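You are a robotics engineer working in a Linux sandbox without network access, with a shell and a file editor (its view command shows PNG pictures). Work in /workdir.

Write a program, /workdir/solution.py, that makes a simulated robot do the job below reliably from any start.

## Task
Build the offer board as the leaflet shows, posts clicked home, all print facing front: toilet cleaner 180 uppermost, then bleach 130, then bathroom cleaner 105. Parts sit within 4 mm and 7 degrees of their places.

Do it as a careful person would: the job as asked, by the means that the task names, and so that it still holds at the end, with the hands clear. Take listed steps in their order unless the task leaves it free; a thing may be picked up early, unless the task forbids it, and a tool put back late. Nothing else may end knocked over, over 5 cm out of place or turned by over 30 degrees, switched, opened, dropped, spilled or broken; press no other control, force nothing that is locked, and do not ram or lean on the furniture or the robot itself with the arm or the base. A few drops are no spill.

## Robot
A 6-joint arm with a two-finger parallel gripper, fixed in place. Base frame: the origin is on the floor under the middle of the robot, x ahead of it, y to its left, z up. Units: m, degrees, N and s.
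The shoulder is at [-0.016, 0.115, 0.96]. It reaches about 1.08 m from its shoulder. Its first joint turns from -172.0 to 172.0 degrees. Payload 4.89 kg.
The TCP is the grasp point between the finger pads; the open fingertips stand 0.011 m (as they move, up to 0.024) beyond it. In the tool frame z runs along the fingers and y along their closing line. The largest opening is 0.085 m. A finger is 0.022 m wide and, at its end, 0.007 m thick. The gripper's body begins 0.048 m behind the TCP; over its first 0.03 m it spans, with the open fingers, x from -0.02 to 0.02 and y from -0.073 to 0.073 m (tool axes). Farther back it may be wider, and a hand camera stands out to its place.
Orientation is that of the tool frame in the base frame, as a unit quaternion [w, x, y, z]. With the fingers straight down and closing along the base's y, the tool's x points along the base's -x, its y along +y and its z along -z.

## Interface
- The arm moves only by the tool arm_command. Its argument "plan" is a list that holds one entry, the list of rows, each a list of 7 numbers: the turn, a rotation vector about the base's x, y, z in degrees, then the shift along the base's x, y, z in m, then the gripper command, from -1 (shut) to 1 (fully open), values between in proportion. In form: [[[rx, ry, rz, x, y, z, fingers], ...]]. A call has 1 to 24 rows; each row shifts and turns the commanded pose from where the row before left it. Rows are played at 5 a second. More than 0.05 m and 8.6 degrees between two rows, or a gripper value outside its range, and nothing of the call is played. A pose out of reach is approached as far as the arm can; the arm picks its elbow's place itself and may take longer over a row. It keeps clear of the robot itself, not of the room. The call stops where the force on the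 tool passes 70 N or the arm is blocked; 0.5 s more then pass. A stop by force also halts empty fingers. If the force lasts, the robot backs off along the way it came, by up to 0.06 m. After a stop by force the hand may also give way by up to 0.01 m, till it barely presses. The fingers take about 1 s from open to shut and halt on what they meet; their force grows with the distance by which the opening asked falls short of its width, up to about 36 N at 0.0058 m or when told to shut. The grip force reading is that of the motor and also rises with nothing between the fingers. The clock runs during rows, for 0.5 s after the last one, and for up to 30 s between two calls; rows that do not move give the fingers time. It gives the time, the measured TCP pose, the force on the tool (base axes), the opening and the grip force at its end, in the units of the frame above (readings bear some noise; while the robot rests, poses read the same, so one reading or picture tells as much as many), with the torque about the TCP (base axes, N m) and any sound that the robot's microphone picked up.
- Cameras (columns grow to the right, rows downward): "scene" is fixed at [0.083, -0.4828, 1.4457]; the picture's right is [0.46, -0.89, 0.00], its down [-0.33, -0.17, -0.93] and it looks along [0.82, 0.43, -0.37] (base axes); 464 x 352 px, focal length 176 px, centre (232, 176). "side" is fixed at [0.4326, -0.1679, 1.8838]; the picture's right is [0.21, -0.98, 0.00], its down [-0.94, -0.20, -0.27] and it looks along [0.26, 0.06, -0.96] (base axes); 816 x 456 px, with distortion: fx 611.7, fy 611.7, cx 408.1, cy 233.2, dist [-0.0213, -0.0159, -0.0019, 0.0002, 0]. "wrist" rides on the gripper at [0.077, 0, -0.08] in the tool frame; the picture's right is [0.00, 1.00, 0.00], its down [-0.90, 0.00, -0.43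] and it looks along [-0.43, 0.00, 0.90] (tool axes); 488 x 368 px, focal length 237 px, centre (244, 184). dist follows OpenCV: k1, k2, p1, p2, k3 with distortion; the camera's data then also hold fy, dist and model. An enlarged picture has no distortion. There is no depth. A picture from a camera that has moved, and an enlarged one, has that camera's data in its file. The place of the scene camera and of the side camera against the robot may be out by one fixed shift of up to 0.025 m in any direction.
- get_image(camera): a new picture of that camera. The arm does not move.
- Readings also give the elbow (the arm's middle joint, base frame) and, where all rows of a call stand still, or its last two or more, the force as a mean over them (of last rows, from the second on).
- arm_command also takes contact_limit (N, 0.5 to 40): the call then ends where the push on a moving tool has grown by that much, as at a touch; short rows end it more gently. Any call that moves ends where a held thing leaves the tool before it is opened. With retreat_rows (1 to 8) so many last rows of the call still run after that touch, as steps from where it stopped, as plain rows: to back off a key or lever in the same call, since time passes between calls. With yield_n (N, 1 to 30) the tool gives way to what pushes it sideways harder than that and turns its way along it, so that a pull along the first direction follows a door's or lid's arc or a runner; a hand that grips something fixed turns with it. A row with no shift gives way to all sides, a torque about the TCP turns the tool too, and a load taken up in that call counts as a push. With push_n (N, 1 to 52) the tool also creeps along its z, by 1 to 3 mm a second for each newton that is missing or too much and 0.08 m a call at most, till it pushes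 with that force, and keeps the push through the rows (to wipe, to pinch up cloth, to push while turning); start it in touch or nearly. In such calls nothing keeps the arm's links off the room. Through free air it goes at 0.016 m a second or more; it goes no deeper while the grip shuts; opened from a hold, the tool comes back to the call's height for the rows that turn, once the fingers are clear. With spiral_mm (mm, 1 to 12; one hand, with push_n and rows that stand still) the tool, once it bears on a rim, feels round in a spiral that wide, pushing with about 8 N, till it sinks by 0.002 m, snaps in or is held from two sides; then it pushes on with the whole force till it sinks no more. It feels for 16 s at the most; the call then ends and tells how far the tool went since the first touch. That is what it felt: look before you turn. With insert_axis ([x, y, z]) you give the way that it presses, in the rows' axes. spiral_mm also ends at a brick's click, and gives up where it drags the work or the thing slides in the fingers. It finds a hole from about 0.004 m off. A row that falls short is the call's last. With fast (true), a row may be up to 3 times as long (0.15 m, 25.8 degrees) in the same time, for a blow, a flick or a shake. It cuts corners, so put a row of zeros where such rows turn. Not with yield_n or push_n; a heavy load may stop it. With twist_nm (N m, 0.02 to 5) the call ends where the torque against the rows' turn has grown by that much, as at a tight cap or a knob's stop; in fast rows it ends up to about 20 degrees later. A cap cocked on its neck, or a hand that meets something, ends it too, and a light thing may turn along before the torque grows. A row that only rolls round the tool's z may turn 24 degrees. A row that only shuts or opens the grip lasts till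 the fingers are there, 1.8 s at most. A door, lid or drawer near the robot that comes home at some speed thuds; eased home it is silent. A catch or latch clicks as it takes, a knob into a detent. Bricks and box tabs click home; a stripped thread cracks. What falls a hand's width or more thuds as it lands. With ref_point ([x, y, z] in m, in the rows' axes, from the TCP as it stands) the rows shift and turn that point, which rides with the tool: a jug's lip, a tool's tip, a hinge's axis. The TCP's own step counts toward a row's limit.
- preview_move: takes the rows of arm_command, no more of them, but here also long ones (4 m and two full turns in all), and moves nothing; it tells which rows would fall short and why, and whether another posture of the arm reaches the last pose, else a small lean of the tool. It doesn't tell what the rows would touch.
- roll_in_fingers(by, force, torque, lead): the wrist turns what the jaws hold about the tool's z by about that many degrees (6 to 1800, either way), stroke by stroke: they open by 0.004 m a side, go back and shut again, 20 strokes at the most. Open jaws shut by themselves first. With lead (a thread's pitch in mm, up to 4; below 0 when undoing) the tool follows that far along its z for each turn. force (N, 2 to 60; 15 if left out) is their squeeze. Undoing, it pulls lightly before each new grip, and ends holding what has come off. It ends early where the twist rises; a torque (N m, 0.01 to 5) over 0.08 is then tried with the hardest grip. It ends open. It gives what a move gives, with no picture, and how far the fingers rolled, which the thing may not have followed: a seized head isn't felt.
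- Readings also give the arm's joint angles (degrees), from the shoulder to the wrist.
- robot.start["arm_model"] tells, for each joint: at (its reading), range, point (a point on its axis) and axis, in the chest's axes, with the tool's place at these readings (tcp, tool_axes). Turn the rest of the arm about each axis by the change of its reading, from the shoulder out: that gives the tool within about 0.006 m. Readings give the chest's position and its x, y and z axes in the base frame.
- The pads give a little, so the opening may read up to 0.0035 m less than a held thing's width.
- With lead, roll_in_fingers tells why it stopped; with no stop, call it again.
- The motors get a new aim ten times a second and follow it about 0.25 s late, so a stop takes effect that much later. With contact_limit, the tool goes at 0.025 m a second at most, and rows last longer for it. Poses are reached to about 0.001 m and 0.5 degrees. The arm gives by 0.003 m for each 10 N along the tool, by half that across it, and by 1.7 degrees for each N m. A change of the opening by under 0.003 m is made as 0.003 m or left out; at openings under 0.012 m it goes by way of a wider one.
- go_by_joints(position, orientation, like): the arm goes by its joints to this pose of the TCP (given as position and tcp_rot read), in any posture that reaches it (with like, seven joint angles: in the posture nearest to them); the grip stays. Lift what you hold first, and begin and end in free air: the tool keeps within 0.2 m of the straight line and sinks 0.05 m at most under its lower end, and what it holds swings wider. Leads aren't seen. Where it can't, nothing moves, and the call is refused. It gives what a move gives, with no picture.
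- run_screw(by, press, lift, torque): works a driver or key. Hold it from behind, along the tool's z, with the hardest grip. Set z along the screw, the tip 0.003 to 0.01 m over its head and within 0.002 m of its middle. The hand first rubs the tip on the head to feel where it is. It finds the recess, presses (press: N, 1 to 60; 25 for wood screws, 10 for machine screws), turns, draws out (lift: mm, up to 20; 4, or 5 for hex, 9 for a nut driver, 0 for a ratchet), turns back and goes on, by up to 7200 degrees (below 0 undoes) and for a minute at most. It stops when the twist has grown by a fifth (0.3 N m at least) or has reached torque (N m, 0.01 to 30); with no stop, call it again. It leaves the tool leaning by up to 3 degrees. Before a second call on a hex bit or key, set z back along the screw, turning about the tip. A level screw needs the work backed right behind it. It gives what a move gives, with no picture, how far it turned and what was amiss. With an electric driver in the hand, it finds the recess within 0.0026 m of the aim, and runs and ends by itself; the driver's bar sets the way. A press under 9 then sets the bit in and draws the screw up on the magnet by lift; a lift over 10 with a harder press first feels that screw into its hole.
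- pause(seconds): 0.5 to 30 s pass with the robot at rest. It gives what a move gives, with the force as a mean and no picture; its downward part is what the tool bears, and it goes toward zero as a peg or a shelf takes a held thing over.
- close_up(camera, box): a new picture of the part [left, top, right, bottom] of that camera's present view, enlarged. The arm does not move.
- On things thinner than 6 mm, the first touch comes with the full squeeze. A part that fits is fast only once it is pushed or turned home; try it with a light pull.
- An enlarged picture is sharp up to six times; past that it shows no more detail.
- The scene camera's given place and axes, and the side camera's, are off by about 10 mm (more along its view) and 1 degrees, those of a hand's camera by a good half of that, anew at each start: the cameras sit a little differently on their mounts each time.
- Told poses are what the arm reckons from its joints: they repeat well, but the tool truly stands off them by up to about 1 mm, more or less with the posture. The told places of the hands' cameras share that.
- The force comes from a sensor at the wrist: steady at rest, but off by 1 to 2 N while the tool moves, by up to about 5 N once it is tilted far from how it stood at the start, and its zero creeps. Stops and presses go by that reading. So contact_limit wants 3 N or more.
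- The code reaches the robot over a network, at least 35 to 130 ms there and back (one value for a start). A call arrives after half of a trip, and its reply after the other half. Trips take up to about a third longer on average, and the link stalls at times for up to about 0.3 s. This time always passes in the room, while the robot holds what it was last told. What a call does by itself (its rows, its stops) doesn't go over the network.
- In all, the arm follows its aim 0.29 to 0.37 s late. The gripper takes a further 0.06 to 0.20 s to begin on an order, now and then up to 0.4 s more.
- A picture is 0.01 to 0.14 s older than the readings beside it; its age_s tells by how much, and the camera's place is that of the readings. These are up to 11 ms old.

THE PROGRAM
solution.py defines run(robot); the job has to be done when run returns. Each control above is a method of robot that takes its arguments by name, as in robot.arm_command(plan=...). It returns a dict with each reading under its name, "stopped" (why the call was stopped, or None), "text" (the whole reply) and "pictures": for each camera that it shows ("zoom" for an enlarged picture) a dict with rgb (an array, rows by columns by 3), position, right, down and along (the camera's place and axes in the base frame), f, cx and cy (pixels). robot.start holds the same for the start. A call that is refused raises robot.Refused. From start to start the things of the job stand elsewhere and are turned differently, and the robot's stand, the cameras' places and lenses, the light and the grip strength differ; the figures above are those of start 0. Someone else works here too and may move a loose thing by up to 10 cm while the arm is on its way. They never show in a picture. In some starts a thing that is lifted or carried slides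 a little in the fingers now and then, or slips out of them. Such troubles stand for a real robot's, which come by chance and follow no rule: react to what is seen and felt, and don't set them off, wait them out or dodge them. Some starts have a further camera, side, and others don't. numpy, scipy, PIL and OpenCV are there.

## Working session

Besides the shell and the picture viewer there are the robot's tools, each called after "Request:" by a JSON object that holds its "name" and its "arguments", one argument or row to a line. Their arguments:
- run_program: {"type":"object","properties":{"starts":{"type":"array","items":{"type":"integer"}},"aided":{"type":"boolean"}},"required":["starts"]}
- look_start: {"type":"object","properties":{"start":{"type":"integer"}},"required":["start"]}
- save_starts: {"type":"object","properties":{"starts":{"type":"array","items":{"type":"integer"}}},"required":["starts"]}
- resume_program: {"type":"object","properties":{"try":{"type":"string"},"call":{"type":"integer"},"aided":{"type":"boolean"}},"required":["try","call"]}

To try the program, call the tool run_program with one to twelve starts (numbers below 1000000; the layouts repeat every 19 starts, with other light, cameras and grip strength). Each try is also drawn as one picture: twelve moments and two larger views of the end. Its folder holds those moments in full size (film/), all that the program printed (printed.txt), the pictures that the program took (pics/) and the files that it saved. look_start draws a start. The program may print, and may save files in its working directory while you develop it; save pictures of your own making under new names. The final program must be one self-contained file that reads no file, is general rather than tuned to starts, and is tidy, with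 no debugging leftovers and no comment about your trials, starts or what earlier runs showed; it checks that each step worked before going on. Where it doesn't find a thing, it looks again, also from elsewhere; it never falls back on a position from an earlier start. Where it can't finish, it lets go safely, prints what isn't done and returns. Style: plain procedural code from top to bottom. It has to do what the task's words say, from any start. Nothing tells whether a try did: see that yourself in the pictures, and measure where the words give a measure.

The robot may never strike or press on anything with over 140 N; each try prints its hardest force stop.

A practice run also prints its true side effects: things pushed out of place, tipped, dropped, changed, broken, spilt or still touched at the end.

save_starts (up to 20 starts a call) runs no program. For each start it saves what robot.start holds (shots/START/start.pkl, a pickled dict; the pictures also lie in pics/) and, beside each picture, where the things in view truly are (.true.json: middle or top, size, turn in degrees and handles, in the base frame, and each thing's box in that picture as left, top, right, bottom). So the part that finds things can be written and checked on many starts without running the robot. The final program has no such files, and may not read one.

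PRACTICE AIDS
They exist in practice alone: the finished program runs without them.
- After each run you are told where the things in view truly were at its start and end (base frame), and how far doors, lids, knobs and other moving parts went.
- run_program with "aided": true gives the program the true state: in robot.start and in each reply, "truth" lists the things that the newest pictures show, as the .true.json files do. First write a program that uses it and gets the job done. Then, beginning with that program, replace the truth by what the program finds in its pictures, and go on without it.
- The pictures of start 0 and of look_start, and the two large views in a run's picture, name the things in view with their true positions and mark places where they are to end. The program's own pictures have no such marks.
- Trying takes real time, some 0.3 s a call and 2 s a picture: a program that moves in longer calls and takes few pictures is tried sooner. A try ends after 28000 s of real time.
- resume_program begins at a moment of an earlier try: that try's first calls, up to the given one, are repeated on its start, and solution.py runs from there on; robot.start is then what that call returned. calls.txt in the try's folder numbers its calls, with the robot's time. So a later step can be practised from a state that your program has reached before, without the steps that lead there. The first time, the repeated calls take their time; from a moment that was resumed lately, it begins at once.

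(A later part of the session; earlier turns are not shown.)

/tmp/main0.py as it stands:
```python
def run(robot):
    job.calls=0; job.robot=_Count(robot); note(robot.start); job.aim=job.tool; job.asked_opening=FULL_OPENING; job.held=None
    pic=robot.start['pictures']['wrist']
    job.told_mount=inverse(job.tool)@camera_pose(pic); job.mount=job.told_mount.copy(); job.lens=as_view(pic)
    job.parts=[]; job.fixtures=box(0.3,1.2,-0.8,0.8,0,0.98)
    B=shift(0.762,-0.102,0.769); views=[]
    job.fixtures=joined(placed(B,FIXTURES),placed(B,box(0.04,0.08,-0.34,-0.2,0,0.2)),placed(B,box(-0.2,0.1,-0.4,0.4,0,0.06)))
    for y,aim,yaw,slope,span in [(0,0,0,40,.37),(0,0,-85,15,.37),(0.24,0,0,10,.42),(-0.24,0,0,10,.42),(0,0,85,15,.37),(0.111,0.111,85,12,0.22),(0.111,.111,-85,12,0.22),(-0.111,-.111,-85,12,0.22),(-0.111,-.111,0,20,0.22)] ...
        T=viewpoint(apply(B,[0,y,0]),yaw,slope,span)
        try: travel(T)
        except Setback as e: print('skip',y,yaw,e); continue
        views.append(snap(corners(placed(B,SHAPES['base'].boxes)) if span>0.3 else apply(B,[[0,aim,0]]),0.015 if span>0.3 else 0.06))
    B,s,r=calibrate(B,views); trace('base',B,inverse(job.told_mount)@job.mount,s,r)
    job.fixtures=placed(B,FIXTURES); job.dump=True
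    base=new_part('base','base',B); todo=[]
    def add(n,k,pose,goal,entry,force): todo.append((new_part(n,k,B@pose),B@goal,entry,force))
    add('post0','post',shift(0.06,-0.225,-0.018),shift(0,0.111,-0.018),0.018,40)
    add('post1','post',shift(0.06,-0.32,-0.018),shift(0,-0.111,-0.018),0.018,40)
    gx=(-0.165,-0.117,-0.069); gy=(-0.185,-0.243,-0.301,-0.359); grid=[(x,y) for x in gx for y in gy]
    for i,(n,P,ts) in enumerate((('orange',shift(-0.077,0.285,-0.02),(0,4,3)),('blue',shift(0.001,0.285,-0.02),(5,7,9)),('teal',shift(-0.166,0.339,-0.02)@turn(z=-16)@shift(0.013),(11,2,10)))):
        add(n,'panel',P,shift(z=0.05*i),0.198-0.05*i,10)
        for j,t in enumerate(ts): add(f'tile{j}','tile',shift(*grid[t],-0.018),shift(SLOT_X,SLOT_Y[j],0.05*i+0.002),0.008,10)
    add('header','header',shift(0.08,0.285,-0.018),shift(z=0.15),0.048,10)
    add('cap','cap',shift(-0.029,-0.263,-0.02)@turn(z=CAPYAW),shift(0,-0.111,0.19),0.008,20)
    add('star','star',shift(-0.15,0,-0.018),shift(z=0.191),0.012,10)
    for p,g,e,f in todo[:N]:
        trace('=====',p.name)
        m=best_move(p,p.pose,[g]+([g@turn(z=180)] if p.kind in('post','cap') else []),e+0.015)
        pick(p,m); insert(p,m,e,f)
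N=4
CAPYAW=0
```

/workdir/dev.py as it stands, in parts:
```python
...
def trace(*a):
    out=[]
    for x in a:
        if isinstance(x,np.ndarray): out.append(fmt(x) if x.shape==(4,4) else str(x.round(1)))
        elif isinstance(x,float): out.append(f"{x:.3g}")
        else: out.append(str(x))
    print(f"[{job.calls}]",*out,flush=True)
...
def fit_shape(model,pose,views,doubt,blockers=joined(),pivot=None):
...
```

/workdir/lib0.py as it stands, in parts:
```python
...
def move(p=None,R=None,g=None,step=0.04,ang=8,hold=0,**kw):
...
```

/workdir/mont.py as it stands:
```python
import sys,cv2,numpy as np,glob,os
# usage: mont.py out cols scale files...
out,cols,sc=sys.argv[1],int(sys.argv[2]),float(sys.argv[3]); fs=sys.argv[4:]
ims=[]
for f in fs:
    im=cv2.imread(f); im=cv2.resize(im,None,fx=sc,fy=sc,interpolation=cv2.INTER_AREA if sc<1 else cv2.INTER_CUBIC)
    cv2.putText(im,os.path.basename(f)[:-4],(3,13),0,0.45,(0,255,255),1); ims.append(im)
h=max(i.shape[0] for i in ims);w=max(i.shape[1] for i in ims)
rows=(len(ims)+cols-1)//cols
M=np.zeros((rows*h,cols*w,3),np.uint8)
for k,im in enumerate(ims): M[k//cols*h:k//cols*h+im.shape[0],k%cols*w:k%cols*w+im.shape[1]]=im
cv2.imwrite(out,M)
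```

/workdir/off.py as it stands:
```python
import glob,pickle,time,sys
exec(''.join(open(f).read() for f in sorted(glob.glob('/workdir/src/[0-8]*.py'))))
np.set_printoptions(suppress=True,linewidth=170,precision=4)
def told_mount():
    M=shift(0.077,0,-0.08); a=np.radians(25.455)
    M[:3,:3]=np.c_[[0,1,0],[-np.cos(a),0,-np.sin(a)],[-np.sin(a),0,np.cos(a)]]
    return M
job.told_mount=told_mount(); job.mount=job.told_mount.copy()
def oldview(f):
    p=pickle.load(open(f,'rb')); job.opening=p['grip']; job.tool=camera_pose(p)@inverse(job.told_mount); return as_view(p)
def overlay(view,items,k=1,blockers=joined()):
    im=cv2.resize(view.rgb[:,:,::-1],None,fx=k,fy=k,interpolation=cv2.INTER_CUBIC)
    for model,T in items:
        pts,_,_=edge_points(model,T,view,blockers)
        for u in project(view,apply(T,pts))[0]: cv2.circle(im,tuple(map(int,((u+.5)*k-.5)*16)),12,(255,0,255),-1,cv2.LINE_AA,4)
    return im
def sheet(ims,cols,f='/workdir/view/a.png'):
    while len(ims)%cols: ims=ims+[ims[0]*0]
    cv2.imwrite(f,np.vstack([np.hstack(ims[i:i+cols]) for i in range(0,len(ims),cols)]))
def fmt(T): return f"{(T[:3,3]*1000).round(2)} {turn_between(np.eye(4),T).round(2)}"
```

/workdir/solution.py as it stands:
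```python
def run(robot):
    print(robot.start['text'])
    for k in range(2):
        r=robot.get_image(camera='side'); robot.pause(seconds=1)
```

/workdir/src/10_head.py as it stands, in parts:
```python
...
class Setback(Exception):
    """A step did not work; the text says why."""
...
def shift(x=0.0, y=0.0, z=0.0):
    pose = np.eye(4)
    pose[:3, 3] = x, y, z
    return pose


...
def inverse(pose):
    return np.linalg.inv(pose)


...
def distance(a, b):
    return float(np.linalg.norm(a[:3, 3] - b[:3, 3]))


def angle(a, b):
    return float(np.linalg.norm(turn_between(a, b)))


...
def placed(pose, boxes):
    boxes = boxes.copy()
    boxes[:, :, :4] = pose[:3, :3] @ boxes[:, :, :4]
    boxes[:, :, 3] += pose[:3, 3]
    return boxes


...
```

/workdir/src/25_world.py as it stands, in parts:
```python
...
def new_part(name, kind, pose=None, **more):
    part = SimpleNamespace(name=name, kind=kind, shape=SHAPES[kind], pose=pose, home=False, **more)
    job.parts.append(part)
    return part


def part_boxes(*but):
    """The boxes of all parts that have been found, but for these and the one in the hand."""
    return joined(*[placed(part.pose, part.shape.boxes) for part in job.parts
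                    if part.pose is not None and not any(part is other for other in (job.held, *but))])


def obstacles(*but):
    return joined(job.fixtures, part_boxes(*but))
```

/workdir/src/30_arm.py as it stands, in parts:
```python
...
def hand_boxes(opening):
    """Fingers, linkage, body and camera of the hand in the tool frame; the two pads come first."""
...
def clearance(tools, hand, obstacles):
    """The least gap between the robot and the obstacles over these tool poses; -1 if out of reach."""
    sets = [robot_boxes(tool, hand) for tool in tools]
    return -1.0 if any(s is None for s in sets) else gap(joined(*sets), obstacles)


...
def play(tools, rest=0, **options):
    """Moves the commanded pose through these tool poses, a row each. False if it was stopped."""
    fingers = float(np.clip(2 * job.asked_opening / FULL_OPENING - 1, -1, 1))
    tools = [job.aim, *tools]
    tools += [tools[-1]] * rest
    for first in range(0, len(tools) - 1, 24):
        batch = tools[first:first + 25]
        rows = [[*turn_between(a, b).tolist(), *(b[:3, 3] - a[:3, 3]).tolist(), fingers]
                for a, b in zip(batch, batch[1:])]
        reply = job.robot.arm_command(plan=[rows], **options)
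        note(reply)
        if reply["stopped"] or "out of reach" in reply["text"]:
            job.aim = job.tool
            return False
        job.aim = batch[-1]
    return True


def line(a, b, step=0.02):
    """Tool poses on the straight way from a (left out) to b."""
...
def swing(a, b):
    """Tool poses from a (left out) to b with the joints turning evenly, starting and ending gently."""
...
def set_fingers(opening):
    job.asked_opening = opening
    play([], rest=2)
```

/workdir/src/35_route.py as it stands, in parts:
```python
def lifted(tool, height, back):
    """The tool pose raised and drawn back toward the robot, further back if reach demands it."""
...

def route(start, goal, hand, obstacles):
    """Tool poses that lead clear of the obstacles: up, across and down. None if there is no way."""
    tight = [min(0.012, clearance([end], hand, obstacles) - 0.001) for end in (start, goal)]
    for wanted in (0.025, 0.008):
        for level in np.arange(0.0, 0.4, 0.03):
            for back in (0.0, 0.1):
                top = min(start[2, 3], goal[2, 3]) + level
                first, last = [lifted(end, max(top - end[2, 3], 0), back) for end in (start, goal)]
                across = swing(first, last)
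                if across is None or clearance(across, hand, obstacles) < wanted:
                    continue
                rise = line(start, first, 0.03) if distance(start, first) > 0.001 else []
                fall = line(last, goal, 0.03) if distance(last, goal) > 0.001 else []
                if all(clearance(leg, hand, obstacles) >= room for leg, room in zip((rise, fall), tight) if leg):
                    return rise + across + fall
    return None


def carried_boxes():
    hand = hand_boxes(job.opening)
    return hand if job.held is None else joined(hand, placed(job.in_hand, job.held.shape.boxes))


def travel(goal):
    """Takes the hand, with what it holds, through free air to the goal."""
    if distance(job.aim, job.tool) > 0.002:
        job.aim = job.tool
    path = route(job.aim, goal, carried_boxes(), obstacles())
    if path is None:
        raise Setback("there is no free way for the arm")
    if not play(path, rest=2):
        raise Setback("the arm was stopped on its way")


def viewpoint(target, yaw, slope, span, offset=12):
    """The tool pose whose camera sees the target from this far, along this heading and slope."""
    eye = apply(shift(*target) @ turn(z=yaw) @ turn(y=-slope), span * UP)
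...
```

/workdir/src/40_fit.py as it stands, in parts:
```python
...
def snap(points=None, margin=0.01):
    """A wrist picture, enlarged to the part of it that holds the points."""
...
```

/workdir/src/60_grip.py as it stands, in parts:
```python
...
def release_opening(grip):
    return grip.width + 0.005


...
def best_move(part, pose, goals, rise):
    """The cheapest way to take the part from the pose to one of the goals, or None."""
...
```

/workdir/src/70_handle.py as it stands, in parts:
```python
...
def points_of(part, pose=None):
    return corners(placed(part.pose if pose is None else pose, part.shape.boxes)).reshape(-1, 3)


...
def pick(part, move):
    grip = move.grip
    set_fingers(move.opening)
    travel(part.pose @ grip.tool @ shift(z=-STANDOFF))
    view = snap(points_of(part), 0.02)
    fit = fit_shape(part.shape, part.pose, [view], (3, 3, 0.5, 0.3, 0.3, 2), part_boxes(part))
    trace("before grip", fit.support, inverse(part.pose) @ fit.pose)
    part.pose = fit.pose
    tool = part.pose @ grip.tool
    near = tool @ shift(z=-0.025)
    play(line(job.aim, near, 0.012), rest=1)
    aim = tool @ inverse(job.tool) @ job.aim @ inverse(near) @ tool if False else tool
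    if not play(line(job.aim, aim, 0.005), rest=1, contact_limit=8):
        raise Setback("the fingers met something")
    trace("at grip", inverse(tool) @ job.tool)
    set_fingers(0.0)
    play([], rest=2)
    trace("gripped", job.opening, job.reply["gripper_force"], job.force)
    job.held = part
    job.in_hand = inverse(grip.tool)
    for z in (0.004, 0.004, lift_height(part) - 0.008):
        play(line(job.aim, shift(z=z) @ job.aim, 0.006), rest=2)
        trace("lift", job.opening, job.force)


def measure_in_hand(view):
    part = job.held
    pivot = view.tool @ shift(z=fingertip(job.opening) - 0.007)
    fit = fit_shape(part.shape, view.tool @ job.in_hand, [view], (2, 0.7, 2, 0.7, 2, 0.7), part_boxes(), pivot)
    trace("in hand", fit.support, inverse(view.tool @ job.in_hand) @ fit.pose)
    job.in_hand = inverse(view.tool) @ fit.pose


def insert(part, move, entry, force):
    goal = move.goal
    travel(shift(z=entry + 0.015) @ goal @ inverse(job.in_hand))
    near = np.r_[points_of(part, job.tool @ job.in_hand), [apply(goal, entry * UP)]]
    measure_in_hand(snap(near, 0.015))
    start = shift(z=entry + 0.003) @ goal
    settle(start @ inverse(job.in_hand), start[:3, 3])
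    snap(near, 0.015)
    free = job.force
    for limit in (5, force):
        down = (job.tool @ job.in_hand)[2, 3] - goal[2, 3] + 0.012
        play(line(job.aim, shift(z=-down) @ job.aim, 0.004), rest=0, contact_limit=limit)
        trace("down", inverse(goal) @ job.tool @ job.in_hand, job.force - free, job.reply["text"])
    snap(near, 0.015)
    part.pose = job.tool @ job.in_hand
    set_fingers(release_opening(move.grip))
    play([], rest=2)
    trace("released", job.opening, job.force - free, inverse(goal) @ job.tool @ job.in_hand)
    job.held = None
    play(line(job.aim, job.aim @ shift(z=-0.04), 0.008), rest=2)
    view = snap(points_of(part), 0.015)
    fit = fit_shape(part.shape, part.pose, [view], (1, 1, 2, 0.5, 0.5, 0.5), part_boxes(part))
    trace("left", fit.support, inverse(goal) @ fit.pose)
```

Request:
{"name": "resume_program", "arguments": {
  "try": "009_start0",
  "call": 31
}}

```text
start 0: the program ran to its end; ended at 76 s after 4 calls; force stops 0; side effects: offers post0 is still touched; picture: runs/011_start0/film.png
truly, at the start (base frame, m): orange offer panel middle [0.672, 0.183, 0.774], turned -90.0 degrees; figure one tile middle [0.645, -0.345, 0.771], turned -90.0 degrees; figure zero tile middle [0.693, -0.403, 0.771], turned -90.0 degrees; figure five tile middle [0.597, -0.461, 0.771], turned -90.0 degrees; blue offer panel middle [0.75, 0.183, 0.774], turned -90.0 degrees; figure one tile middle [0.597, -0.287, 0.771], turned -90.0 degrees; figure three tile middle [0.645, -0.461, 0.771], turned -90.0 degrees; figure zero tile middle [0.693, -0.345, 0.771], turned -90.0 degrees; teal offer panel middle [0.596, 0.237, 0.774], turned -106.0 degrees; figure one tile middle [0.693, -0.461, 0.771], turned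 -90.0 degrees; figure eight tile middle [0.597, -0.403, 0.771], turned -90.0 degrees; figure zero tile middle [0.645, -0.287, 0.771], turned -90.0 degrees; yellow header panel middle [0.842, 0.183, 0.777], turned -90.0 degrees; post cap middle [0.85, 0.029, 0.757], turned -41.0 degrees; post cap middle [0.733, -0.365, 0.757], turned -144.0 degrees; red star middle [0.612, -0.102, 0.788], turned -90.0 degrees
truly, at the end (base frame, m): orange offer panel middle [0.672, 0.183, 0.774], turned -90.0 degrees; figure one tile middle [0.645, -0.345, 0.771], turned -90.0 degrees; figure zero tile middle [0.693, -0.403, 0.771], turned -90.0 degrees; figure five tile middle [0.597, -0.461, 0.771], turned -90.0 degrees; blue offer panel middle [0.75, 0.183, 0.774], turned -90.0 degrees; figure one tile middle [0.597, -0.287, 0.771], turned -90.0 degrees; figure three tile middle [0.645, -0.461, 0.771], turned -90.0 degrees; figure zero tile middle [0.693, -0.345, 0.771], turned -90.0 degrees; teal offer panel middle [0.596, 0.237, 0.774], turned -106.0 degrees; figure one tile middle [0.693, -0.461, 0.771], turned -90.0 degrees; figure eight tile middle [0.597, -0.403, 0.771], turned -90.0 degrees; figure zero tile middle [0.645, -0.287, 0.771], turned -90.0 degrees; yellow header panel middle [0.842, 0.183, 0.777], turned -90.0 degrees; post cap middle [0.85, 0.029, 0.757], turned -41.0 degrees; post cap middle [0.733, -0.365, 0.757], turned -144.0 degrees; red star middle [0.612, -0.102, 0.788], turned -90.0 degrees
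t: 72.3
position: [0.7628, 0.0084, 0.9922]
tcp_rot: [0.0, 0.0, 1.0, 0.0]
force: [0.0, -0.9, -0.6]
mean force: [0.25, -0.75, -1.04]
wrist_torque: [0.14, 0.02, 0.0]
grip_width: 0.0241
gripper_force: 36.4
joint angles: [-10.3, 29.6, 0.0, 74.5, 104.1, 90.0, -10.3]
elbow: [0.267, -0.0309, 1.3301]
joints allow a turn about the tool's z of: [180.0, -160.0]
chest position: [0.0, -0.0, 0.96]
chest axes: [[1.0, 0.0, 0.0], [0.0, 1.0, 0.0], [0.0, 0.0, 1.0]]
```

```bash
cd /workdir; python3 - <<'E'
s=open('/tmp/main0.py').read()
s=s.replace("        pick(p,m); insert(p,m,e,f)","""        try: pick(p,m); insert(p,m,e,f)
        except Setback as err: print(err, job.reply['text']); robot.get_image(camera='side'); robot.pause(seconds=2); robot.get_image(camera='side'); return""")
s=s.replace("N=4","N=20").replace("CAPYAW=0","CAPYAW=-54")
open('/tmp/main0.py','w').write(s)
s=open('dev.py').read()
s=s.replace("        else: out.append(str(x))","        else: out.append(' | '.join(l for l in str(x).split('\\n') if l.split(':')[0] not in _SKIP))")
s+='''_SKIP={'t','position','tcp_rot','force','mean force','wrist_torque','grip_width','gripper_force','joint angles','elbow',"joints allow a turn about the tool's z of",'chest position','chest axes'}
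'''
open('dev.py','w').write(s)
E
cat src/*.py dev.py /tmp/main0.py > solution.py
```

```text
(no output)
```

Request:
{"name": "run_program", "arguments": {
  "starts": [0]
}}

```text
start 0: the program ran to its end; ended at 135 s after 71 calls; force stops 1, the hardest at 75 N; side effects: offers post1 is still touched; picture: runs/012_start0/film.png
truly, at the start (base frame, m): orange offer panel middle [0.672, 0.183, 0.774], turned -90.0 degrees; figure one tile middle [0.645, -0.345, 0.771], turned -90.0 degrees; figure zero tile middle [0.693, -0.403, 0.771], turned -90.0 degrees; figure five tile middle [0.597, -0.461, 0.771], turned -90.0 degrees; blue offer panel middle [0.75, 0.183, 0.774], turned -90.0 degrees; figure one tile middle [0.597, -0.287, 0.771], turned -90.0 degrees; figure three tile middle [0.645, -0.461, 0.771], turned -90.0 degrees; figure zero tile middle [0.693, -0.345, 0.771], turned -90.0 degrees; teal offer panel middle [0.596, 0.237, 0.774], turned -106.0 degrees; figure one tile middle [0.693, -0.461, 0.771], turned -90.0 degrees; figure eight tile middle [0.597, -0.403, 0.771], turned -90.0 degrees; figure zero tile middle [0.645, -0.287, 0.771], turned -90.0 degrees; yellow header panel middle [0.842, 0.183, 0.777], turned -90.0 degrees; post cap middle [0.85, 0.029, 0.757], turned -41.0 degrees; post cap middle [0.733, -0.365, 0.757], turned -144.0 degrees; red star middle [0.612, -0.102, 0.788], turned -90.0 degrees
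truly, at the end (base frame, m): orange offer panel middle [0.613, 0.213, 0.774], turned -122.0 degrees; figure one tile middle [0.645, -0.343, 0.771], turned -90.0 degrees; figure zero tile middle [0.693, -0.401, 0.771], turned -90.0 degrees; figure five tile middle [0.597, -0.459, 0.771], turned -90.0 degrees; blue offer panel middle [0.788, 0.419, 0.765], turned -42.0 degrees; figure one tile middle [0.597, -0.285, 0.771], turned -90.0 degrees; figure three tile middle [0.645, -0.459, 0.771], turned -90.0 degrees; figure zero tile middle [0.693, -0.343, 0.771], turned -90.0 degrees; teal offer panel middle [0.585, 0.246, 0.774], turned -116.0 degrees; figure one tile middle [0.693, -0.459, 0.771], turned -90.0 degrees; figure eight tile middle [0.597, -0.401, 0.771], turned -90.0 degrees; figure zero tile middle [0.645, -0.285, 0.771], turned -90.0 degrees; yellow header panel middle [0.842, 0.185, 0.777], turned -90.0 degrees; post cap middle [0.85, 0.031, 0.757], turned -41.0 degrees; post cap middle [0.733, -0.363, 0.757], turned -144.0 degrees; red star middle [0.612, -0.1, 0.788], turned -90.0 degrees
[20] base [ 761.9 -102.3  770.6][ 0.   0.1 -0. ] [4.3 7.3 0.7][-0.4 -0.4  0.1] 0.672 0.185
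[20] ===== post0
[23] before grip 0.649 [0.4 0.  0. ][-0.  -0.1 -0.3]
[25] at grip [-1.4  0.1  0.2][0.2 0.1 0.1]
[27] gripped 0.0241 35.7 [ 0.4 -0.4 -0.1]
[28] lift 0.0241 [ 0.4 -0.1 -1.2]
[29] lift 0.0241 [ 0.2 -0.5 -1.4]
[30] lift 0.0241 [-0.1 -0.1 -1.4]
[32] in hand 0.729 [-1.6  0.5  0.3][0.2 0.2 0. ]
[33] settle [-0.7  1.3  0.5] [ 0.2 -0.  -0.1]
[34] settle [-0.3  0.3 -0.2] [ 0.2 -0.  -0.1]
[36] down [ 0.7 -0.3  5.4][-0.2 -0.1  0.1] [0.5 0.9 2.4] stopped in row 7: the force on the tool changed by as much as was asked; the commanded pose now lies on the row's line, as far along as the tool got
[37] down [ 2.7 -0.8  0.6][-0.3 -0.4  0.3] [-1.6  2.  24.4] heard: snap
[40] released 0.0293 [-0.1  0.5  0.6] [ 2.6 -0.4  0.6][-0.2 -0.6  0.3]
[42] left 0.715 [ 1.  -0.2  3.9][-0.1 -0.3  0.2]
[42] ===== post1
[45] before grip 0.678 [ 0.6 -0.6 -0. ][-0.1 -0.1 -0.8]
[47] at grip [ 0.5 -0.2  0.4][-0.1 -0.1  0. ]
[49] gripped 0.0241 35.9 [-0.2 -0.5  0.8]
[50] lift 0.0241 [ 0.3 -0.5 -0.4]
[51] lift 0.0241 [ 0.2 -0.5 -1. ]
[52] lift 0.0241 [-0.3 -0.4 -0.9]
[54] in hand 0.759 [-0.2  0.1  0.7][ 0.1  0.2 -0.1]
[55] settle [ 1.1 -0.5  0.6] [-0.3 -0.2  0.2]
[56] settle [-0.6  0.6 -0.5] [0.3 0.1 0.1]
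[57] settle [ 1.1 -0.9  0.4] [-0.3 -0.2  0.2]
[58] settle [ 0.4  0.4 -0.1] [ 0.2 -0.1 -0.4]
[60] down [ 0.6 -0.4  5.6][-0.2 -0.1  0.4] [ 0.1 -0.1  1.7] stopped in row 7: the force on the tool changed by as much as was asked; the commanded pose now lies on the row's line, as far along as the tool got
[61] down [ 3.1 -1.   0.6][-0.3 -0.7  0.3] [-1.2  0.9 24.6] heard: snap
[64] released 0.0293 [-0.2  0.1  1. ] [ 3.  -1.   0.6][-0.3 -0.7  0.3]
[66] left 0.706 [ 1.7 -0.2  4. ][-0.1 -0.4  0.4]
[66] ===== orange
the arm was stopped on its way t: 132.2
position: [0.6022, 0.1603, 0.8868]
tcp_rot: [0.045, -0.689, 0.723, -0.02]
force: [1.1, -4.2, 0.8]
wrist_torque: [0.38, 0.02, -0.19]
grip_width: 0.0293
gripper_force: 1.0
joint angles: [2.0, 16.5, 0.0, 112.8, 134.8, 88.2, -85.2]
elbow: [0.181, 0.0111, 1.3669]
joints allow a turn about the tool's z of: [260.0, -90.0]
chest position: [0.0009, 0.0004, 0.9599]
chest axes: [[1.0, 0.0001, -0.0008], [-0.0001, 1.0, -0.0001], [0.0008, 0.0001, 1.0]]
stops so far: 1, the hardest at 75 N
stopped in row 24: the force on the tool passed its limit at 75 N (the readings are from after the stop); the commanded pose is now the measured one
```

View /workdir/runs/012_start0/film.png

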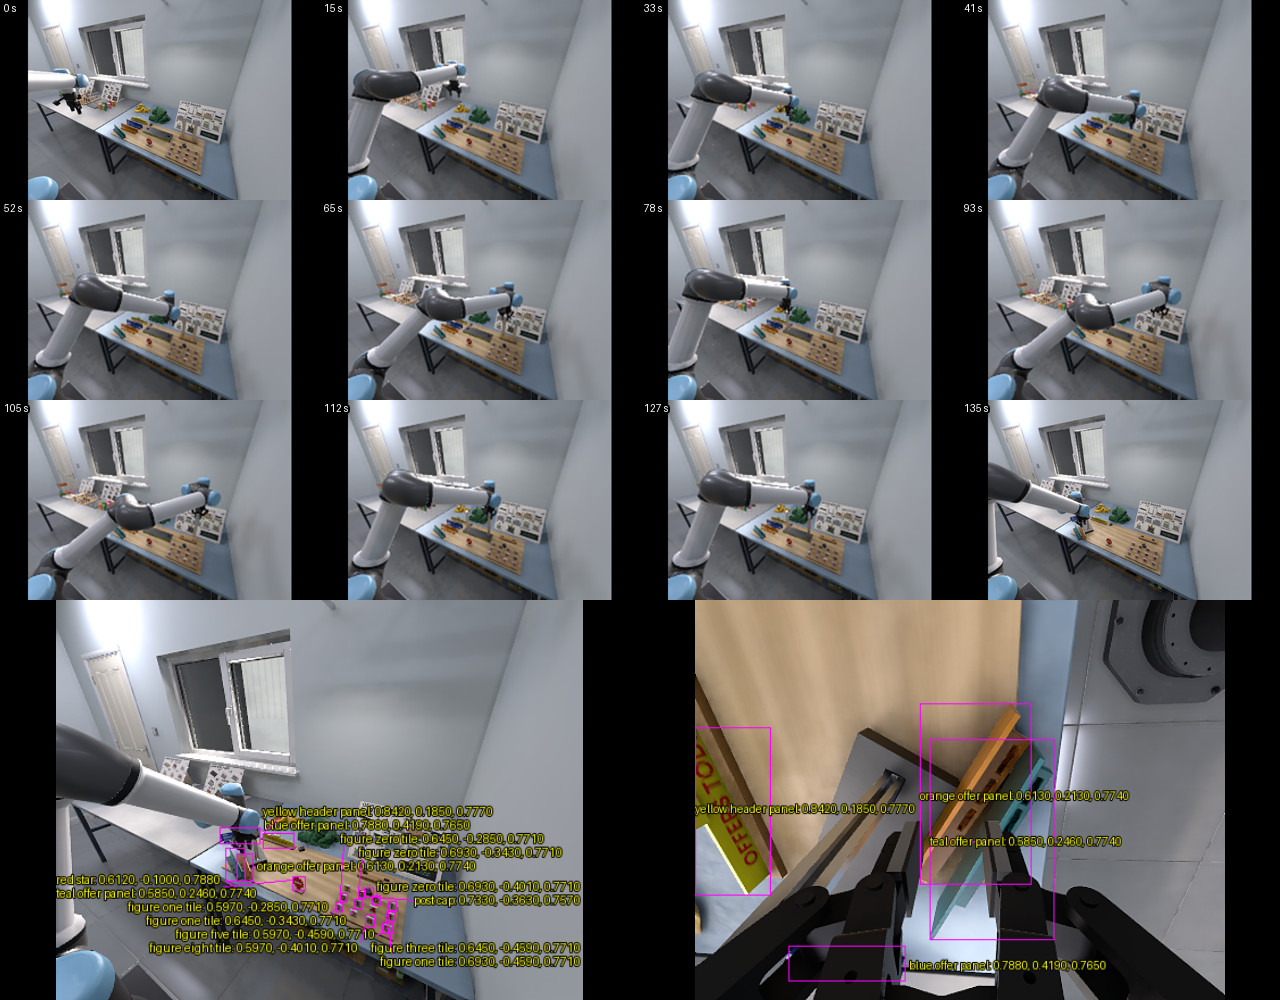

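```bash
cd /workdir; ls runs/012_start0/ runs/012_start0/pics | tr '\n' ' '; tail -8 runs/012_start0/calls.txt; python3 mont.py view/a.png 3 0.6 runs/012_start0/fit*.jpg
```

```text
runs/012_start0/: calls.txt film film.png fit023_001.jpg fit032_002.jpg fit042_003.jpg fit045_004.jpg fit054_005.jpg fit066_006.jpg pics printed.txt solution.py  runs/012_start0/pics: 000_scene.json 000_scene.png 000_side.json 000_side.png 000_wrist.json 000_wrist.png 003_zoom.json 003_zoom.png 005_zoom.json 005_zoom.png 008_zoom.json 008_zoom.png 010_zoom.json 010_zoom.png 013_zoom.json 013_zoom.png 015_zoom.json 015_zoom.png 019_zoom.json 019_zoom.png 022_zoom.json 022_zoom.png 026_zoom.json 026_zoom.png 030_zoom.json 030_zoom.png 042_zoom.json 042_zoom.png 045_zoom.json 045_zoom.png 049_zoom.json 049_zoom.png 054_zoom.json 054_zoom.png 058_zoom.json 058_zoom.png 069_zoom.json 069_zoom.png 075_zoom.json 075_zoom.png 079_zoom.json 079_zoom.png 083_zoom.json 083_zoom.png 087_side.json 087_side.png 090_side.json 090_side.png 64 123.2 s arm_command
65 125.3 s arm_command
66 125.4 s close_up
67 126.8 s arm_command
68 132.2 s arm_command
69 132.3 s get_image
70 134.9 s pause
71 135.0 s get_image
```

View /workdir/view/a.png

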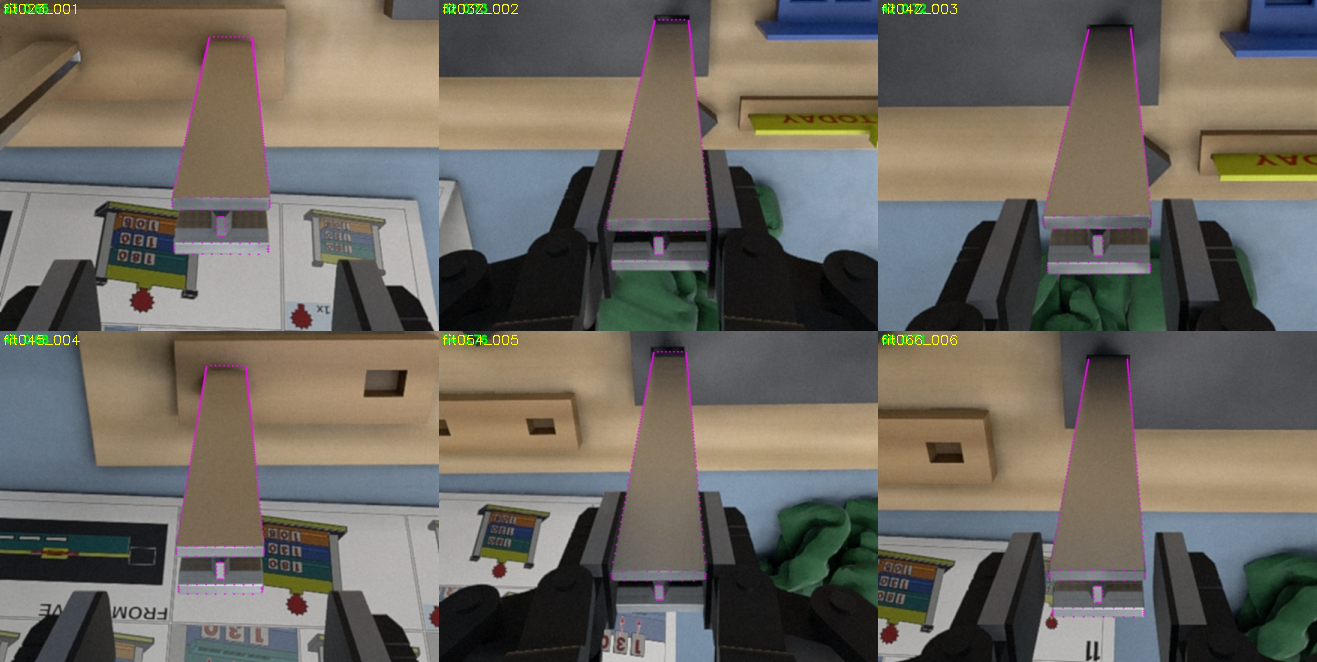

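```bash
cd /workdir; cat > /tmp/s.py <<'E'
exec(open('/workdir/off.py').read())
B=shift(0.762,-0.102,0.7706); job.fixtures=placed(B,FIXTURES); job.parts=[]; job.held=None
new_part('base','base',B)
for y in POST_Y: p=new_part('post','post',B@shift(0.002,y,-0.0175))
start=p.pose@shift(z=0.207+0.04)@DOWNWARD
o=new_part('o','panel',B@shift(-0.077,0.285,-0.02))
m=best_move(o,o.pose,[B],0.21)
goal=o.pose@m.grip.tool@shift(z=-0.06)
path=route(start,goal,hand_boxes(0.029),obstacles())
for T in [start]+path: print(fmt(T),round(clearance([T],hand_boxes(0.029),obstacles()),4))
E
python3 /tmp/s.py
```

```text
[ 764.  -213.  1000.1] [  0. 180.   0.] 0.0092
[ 740.07 -205.76 1000.1 ] [  0. 180.   0.] 0.0092
[ 716.14 -198.52 1000.1 ] [  0. 180.   0.] 0.0289
[ 692.21 -191.28 1000.1 ] [  0. 180.   0.] 0.03
[ 668.28 -184.04 1000.1 ] [  0. 180.   0.] 0.03
[ 669.62 -175.47  996.56] [ -3.24 179.97  -0.  ] 0.03
[ 670.99 -165.41  992.42] [ -7.03 179.86  -0.  ] 0.03
[ 672.44 -152.53  987.16] [-11.86 179.61  -0.  ] 0.03
[ 673.81 -135.87  980.4 ] [  18.09 -179.09   -0.  ] 0.03
[ 674.74 -114.91  971.98] [-25.88 178.13  -0.  ] 0.03
[674.67 -89.69 961.95] [  35.2  -176.52   -0.  ] 0.03
[673.   -60.83 950.57] [-45.79 174.08  -0.  ] 0.03
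[669.23 -29.44 938.28] [-57.21 170.67  -0.  ] 0.03
[663.14   2.96 925.66] [-68.88 166.3   -0.  ] 0.03
[654.89  34.74 913.3 ] [-80.23 161.13  -0.  ] 0.03
[645.04  64.38 901.74] [  90.71 -155.47   -0.  ] 0.03
[634.44  90.68 891.43] [-99.93 149.71  -0.  ] 0.03
[623.99 112.92 882.65] [-107.65  144.26   -0.  ] 0.03
[614.49 130.89 875.49] [-113.84  139.43   -0.  ] 0.03
[606.4  144.83 869.89] [-118.61  135.39   -0.  ] 0.03
[599.82 155.4  865.61] [-122.21  132.15   -0.  ] 0.03
[594.48 163.54 862.29] [-124.97  129.55   -0.  ] 0.03
[589.8  170.38 859.48] [-127.28  127.28   -0.  ] 0.03
[613.6  178.04 859.48] [ 127.28 -127.28    0.  ] 0.03
[637.4  185.69 859.48] [ 127.28 -127.28    0.  ] 0.03
[661.2  193.35 859.48] [ 127.28 -127.28    0.  ] 0.03
[685.   201.   859.48] [ 127.28 -127.28    0.  ] 0.03
```

```bash
cd /workdir; python3 mont.py view/a.png 2 1 runs/012_start0/pics/087_side.png runs/012_start0/pics/083_zoom.png; cat runs/012_start0/pics/083_zoom.json; ls runs/012_start0/film
```

```text
{"position": [0.6716, -0.2137, 1.0579], "right": [-0.0078, 1.0, -0.0029], "down": [0.8608, 0.0082, 0.5089], "along": [0.5089, 0.0015, -0.8608], "f": 518.4, "cx": 259.6, "cy": 181.7, "age_s": 0.034}00_0s.png
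01_15s.png
02_33s.png
03_41s.png
04_52s.png
05_65s.png
06_78s.png
07_93s.png
08_105s.png
09_112s.png
10_127s.png
11_135s.png
```

View /workdir/view/a.png

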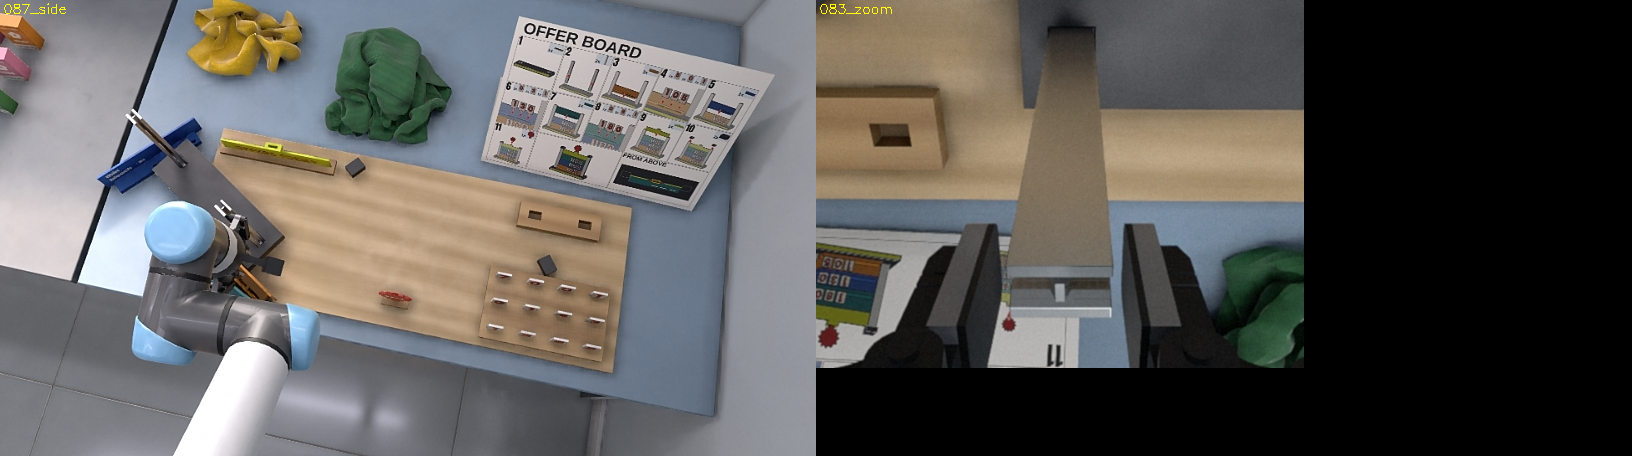

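```bash
cd /workdir; python3 - <<'E'
s=open('src/30_arm.py').read()
s=s.replace('''        if reply["stopped"] or "out of reach" in reply["text"]:
            job.aim = job.tool
            return False
''','''        if reply["stopped"] or "out of reach" in reply["text"]:
            job.aim = job.tool
            if "on the row's line" in reply["text"]:
                way = [pose for a, b in zip(batch, batch[1:]) for pose in line(a, b, 0.0002)]
                job.aim = min(way, key=lambda pose: distance(pose, job.tool))
            return False
''')
open('src/30_arm.py','w').write(s)
s=open('src/35_route.py').read()
a=s.index('def route('); b=s.index('def carried_boxes')
s=s[:a]+'''def room_along(start, tools, hand, obstacles):
    """The least gap to the obstacles on the way through these tool poses."""
    way = [pose for a, b in zip([start] + tools, tools) for pose in line(a, b, 0.015)]
    return clearance(way, hand, obstacles)


def route(start, goal, hand, obstacles):
    """Tool poses that lead clear of the obstacles: up, across and down. None if there is no way."""
    tight = [np.clip(clearance([end], hand, obstacles) - 0.001, 0.002, 0.012) for end in (start, goal)]
    for wanted, back in ((0.029, 0.0), (0.029, 0.1), (0.012, 0.0), (0.012, 0.1)):
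        for level in np.arange(0.0, 0.4, 0.02):
            top = min(start[2, 3], goal[2, 3]) + level
            first, last = [lifted(end, max(top - end[2, 3], 0), back) for end in (start, goal)]
            if clearance([first, last], hand, obstacles) < wanted:
                continue
            across = swing(first, last)
            if across is None or clearance(across, hand, obstacles) < wanted:
                continue
            rise, fall = line(start, first, 0.025), line(last, goal, 0.025)
            if (room_along(first, across, hand, obstacles) >= 0.01
                    and clearance(line(start, first, 0.005), hand, obstacles) >= tight[0]
                    and clearance(line(last, goal, 0.005), hand, obstacles) >= tight[1]):
                return rise + [first] + across + fall
    return None


'''+s[b:]
s=s.replace('''    if distance(job.aim, job.tool) > 0.002:
        job.aim = job.tool
    path = route(job.aim, goal, carried_boxes(), obstacles())
    if path is None:
        raise Setback("there is no free way for the arm")
    if not play(path, rest=2):
        raise Setback("the arm was stopped on its way")
''','''    path = route(job.aim, goal, carried_boxes(), obstacles())
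    if path is None:
        raise Setback("there is no free way for the arm")
    if not play(path, rest=2):
        raise Setback("the arm was stopped on its way")
    if distance(job.aim, job.tool) > 0.002 or angle(job.aim, job.tool) > 1:
        job.aim = job.tool
        play(line(job.aim, goal), rest=2)
''')
open('src/35_route.py','w').write(s)
s=open('src/70_handle.py').read()
a=s.index('    free = job.force')
s=s[:a]+'''    free = job.force
    where = lambda: inverse(goal) @ job.tool @ job.in_hand
    play(line(job.aim, shift(z=-where()[2, 3] - 0.004) @ job.aim, 0.004), rest=0, contact_limit=4)
    trace("down", where(), job.force - free, job.reply["text"])
    steps = 0
    while (job.force - free)[2] < force and steps < 12 and "snap" not in job.reply["text"]:
        play([shift(z=-0.002) @ job.aim], rest=2)
        steps += 1
        trace("press", where(), job.force - free, job.reply["text"])
    play(line(job.aim, shift(z=job.tool[2, 3] - job.aim[2, 3]) @ job.aim, 0.004), rest=2)
    trace("relaxed", where(), job.force - free)
    measure_in_hand(snap(near, 0.015))
    part.pose = job.tool @ job.in_hand
    set_fingers(release_opening(move.grip))
    play([], rest=2)
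    trace("released", job.opening, job.force - free, where())
    job.held = None
    play(line(job.aim, job.aim @ shift(z=-STANDOFF), 0.008), rest=2, contact_limit=6)
    trace("away", job.reply["text"])
    view = snap(points_of(part), 0.015)
    fit = fit_shape(part.shape, part.pose, [view], (1, 1, 2, 0.5, 0.5, 0.5), part_boxes(part))
    trace("left", fit.support, inverse(goal) @ fit.pose)


'''
s=s.replace("    aim = tool @ inverse(job.tool) @ job.aim @ inverse(near) @ tool if False else tool\n","    aim = tool\n")
open('src/70_handle.py','w').write(s)
s=open('/tmp/main0.py').read()
s=s.replace("        try: pick(p,m); insert(p,m,e,f)\n","        try: pick(p,m); insert(p,m,e,f); tell(robot)\n")
s+='''
_last={}
def tell(robot):
    for cam in ('wrist','side'):
        tr=robot.get_image(camera=cam); job.calls+=1
        tr=tr.get('truth',[]); tr=tr if isinstance(tr,list) else tr['things']
        for t in tr:
            k=(t['name'],tuple(t['centre']),t['yaw'],t['tilt'])
            if k not in _last and (_last or 'post' in t['name']) and t['centre'][2]>0.78: print('   truth',k,t['size'],t['foot_top_z'])
            _last[k]=1
'''
open('/tmp/main0.py','w').write(s)
E
cat src/*.py dev.py /tmp/main0.py > solution.py
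```

```text
(no output)
```

Request:
{"name": "run_program", "arguments": {
  "starts": [0],
  "aided": true
}}

```text
start 0: the program ran to its end; ended at 342 s after 198 calls; force stops 2, the hardest at 96 N; side effects: offers post1 is still touched; offers tile02 is still touched; picture: runs/013_start0/film.png
truly, at the start (base frame, m): orange offer panel middle [0.672, 0.183, 0.774], turned -90.0 degrees; figure one tile middle [0.645, -0.345, 0.771], turned -90.0 degrees; figure zero tile middle [0.693, -0.403, 0.771], turned -90.0 degrees; figure five tile middle [0.597, -0.461, 0.771], turned -90.0 degrees; blue offer panel middle [0.75, 0.183, 0.774], turned -90.0 degrees; figure one tile middle [0.597, -0.287, 0.771], turned -90.0 degrees; figure three tile middle [0.645, -0.461, 0.771], turned -90.0 degrees; figure zero tile middle [0.693, -0.345, 0.771], turned -90.0 degrees; teal offer panel middle [0.596, 0.237, 0.774], turned -106.0 degrees; figure one tile middle [0.693, -0.461, 0.771], turned -90.0 degrees; figure eight tile middle [0.597, -0.403, 0.771], turned -90.0 degrees; figure zero tile middle [0.645, -0.287, 0.771], turned -90.0 degrees; yellow header panel middle [0.842, 0.183, 0.777], turned -90.0 degrees; post cap middle [0.85, 0.029, 0.757], turned -41.0 degrees; post cap middle [0.733, -0.365, 0.757], turned -144.0 degrees; red star middle [0.612, -0.102, 0.788], turned -90.0 degrees
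truly, at the end (base frame, m): orange offer panel middle [0.75, -0.103, 0.796], turned -90.0 degrees; figure one tile middle [0.645, -0.345, 0.771], turned -90.0 degrees; figure zero tile middle [0.693, -0.403, 0.771], turned -90.0 degrees; figure five tile middle [0.75, -0.181, 0.849], turned -91.0 degrees; blue offer panel middle [0.75, 0.183, 0.774], turned -90.0 degrees; figure one tile middle [0.743, -0.105, 0.794], turned -90.0 degrees; figure three tile middle [0.645, -0.461, 0.771], turned -90.0 degrees; figure zero tile middle [0.693, -0.345, 0.771], turned -90.0 degrees; teal offer panel middle [0.597, 0.237, 0.774], turned -106.0 degrees; figure one tile middle [0.693, -0.461, 0.771], turned -90.0 degrees; figure eight tile middle [0.597, -0.403, 0.771], turned -90.0 degrees; figure zero tile middle [0.742, -0.138, 0.794], turned -90.0 degrees; yellow header panel middle [0.842, 0.183, 0.777], turned -90.0 degrees; post cap middle [0.85, 0.029, 0.757], turned -41.0 degrees; post cap middle [0.733, -0.365, 0.757], turned -144.0 degrees; red star middle [0.612, -0.102, 0.788], turned -90.0 degrees
l', (0.748, -0.103, 0.796), -90.0, 0) [0.215, 0.03, 0.05] [0.771, 0.821]
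   truth ('figure one tile', (0.74, -0.105, 0.794), -90.0, 0) [0.026, 0.005, 0.04] [0.774, 0.814]
[150] ===== tile1
[154] before grip 0.662 [ 0.1  0.9 -0.3][ 0.1 -0.1 -0.3]
[156] at grip [-1.1  1.2 -0.4][0.3 0.1 0.2]
[158] gripped 0.0048 32.6 [-2.   0.2 -0.3]
[159] lift 0.0048 [-3.7 -0.3 -2.4]
[160] lift 0.0048 [-1.   0.1 -1. ]
[161] lift 0.0048 [-0.3 -0.6 -1. ]
[164] in hand 0.491 [-0.1  0.4 -0.1][-1.   0.5 -0.6]
[165] settle [-0.9  1.1 -0.1] [ 0.2 -0.3  0. ]
[166] settle [-0.3  0.  -0.5] [-0.1  0.3  0. ]
[168] down [ 0.3 -0.4  3.3][ 0.1 -0.3 -0. ] [-0.3  0.5  0.6] stopped in row 4: the force on the tool changed by as much as was asked; the commanded pose now lies on the row's line, as far along as the tool got
[169] press [ 0.2 -0.5  3.3][-0.  -0.2 -0. ] [-1.3  1.2  4.5] 
[170] press [ 0.5 -0.6  3.2][-0.1 -0.3 -0.2] [-2.1  1.6  8.4] 
[171] press [ 0.7 -0.6  3.2][-0.1 -0.3 -0.2] [-3.   2.2 12.6] 
[172] relaxed [ 0.4 -0.3  3.3][-0.  -0.2 -0. ] [-0.8  0.2  0.7]
[173] in hand 0.566 [0.3 1.5 0. ][ 1.1 -0.4  0.4]
[175] released 0.01 [-0.1 -0.1 -0.3] [0.8 1.2 3.3][ 1.1 -0.6  0.3]
[176] away 
[177] left 0.623 [-0.5  1.3  2.9][ 1.1 -0.1  0. ]
   truth ('orange offer panel', (0.75, -0.103, 0.796), -90.0, 0) [0.215, 0.03, 0.05] [0.771, 0.821]
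   truth ('figure one tile', (0.743, -0.105, 0.794), -90.0, 3) [0.026, 0.005, 0.04] [0.774, 0.814]
   truth ('figure zero tile', (0.741, -0.138, 0.794), -90.0, 3) [0.026, 0.005, 0.04] [0.774, 0.814]
[179] ===== tile2
[183] before grip 0.659 [ 0.3  1.3 -0.2][ 0.1 -0.1 -0.1]
[185] at grip [-1.5  1.3 -0.8][0.3 0.  0. ]
[187] gripped 0.0048 33 [-3.   0.7 -0.9]
[188] lift 0.0048 [-2.7  1.1 -1.7]
[189] lift 0.0048 [-1.4  0.5 -1.2]
[190] lift 0.0048 [-0.2  0.8 -2. ]
[194] in hand 0.565 [ 0.4  1.7 -1.4][ 0.5 -0.1 -0.2]
the hand was stopped t: 339.4
position: [0.7478, -0.1763, 0.8796]
tcp_rot: [0.102, 0.708, 0.696, -0.066]
force: [-3.4, 1.6, 5.5]
wrist_torque: [-0.44, -0.38, -0.08]
grip_width: 0.0048
gripper_force: 32.8
joint angles: [-21.2, 34.7, 0.0, 87.4, 129.8, 101.7, 68.9]
elbow: [0.288, -0.0809, 1.3089]
joints allow a turn about the tool's z of: [100.0, -240.0]
chest position: [0.0, -0.0002, 0.9599]
chest axes: [[1.0, -0.0001, 0.0002], [0.0001, 1.0, 0.0], [-0.0002, 0.0, 1.0]]
stops so far: 2, the hardest at 96 N
stopped in row 6: the force on the tool passed its limit at 82 N (the readings are from after the stop); the commanded pose is now the measured one
```

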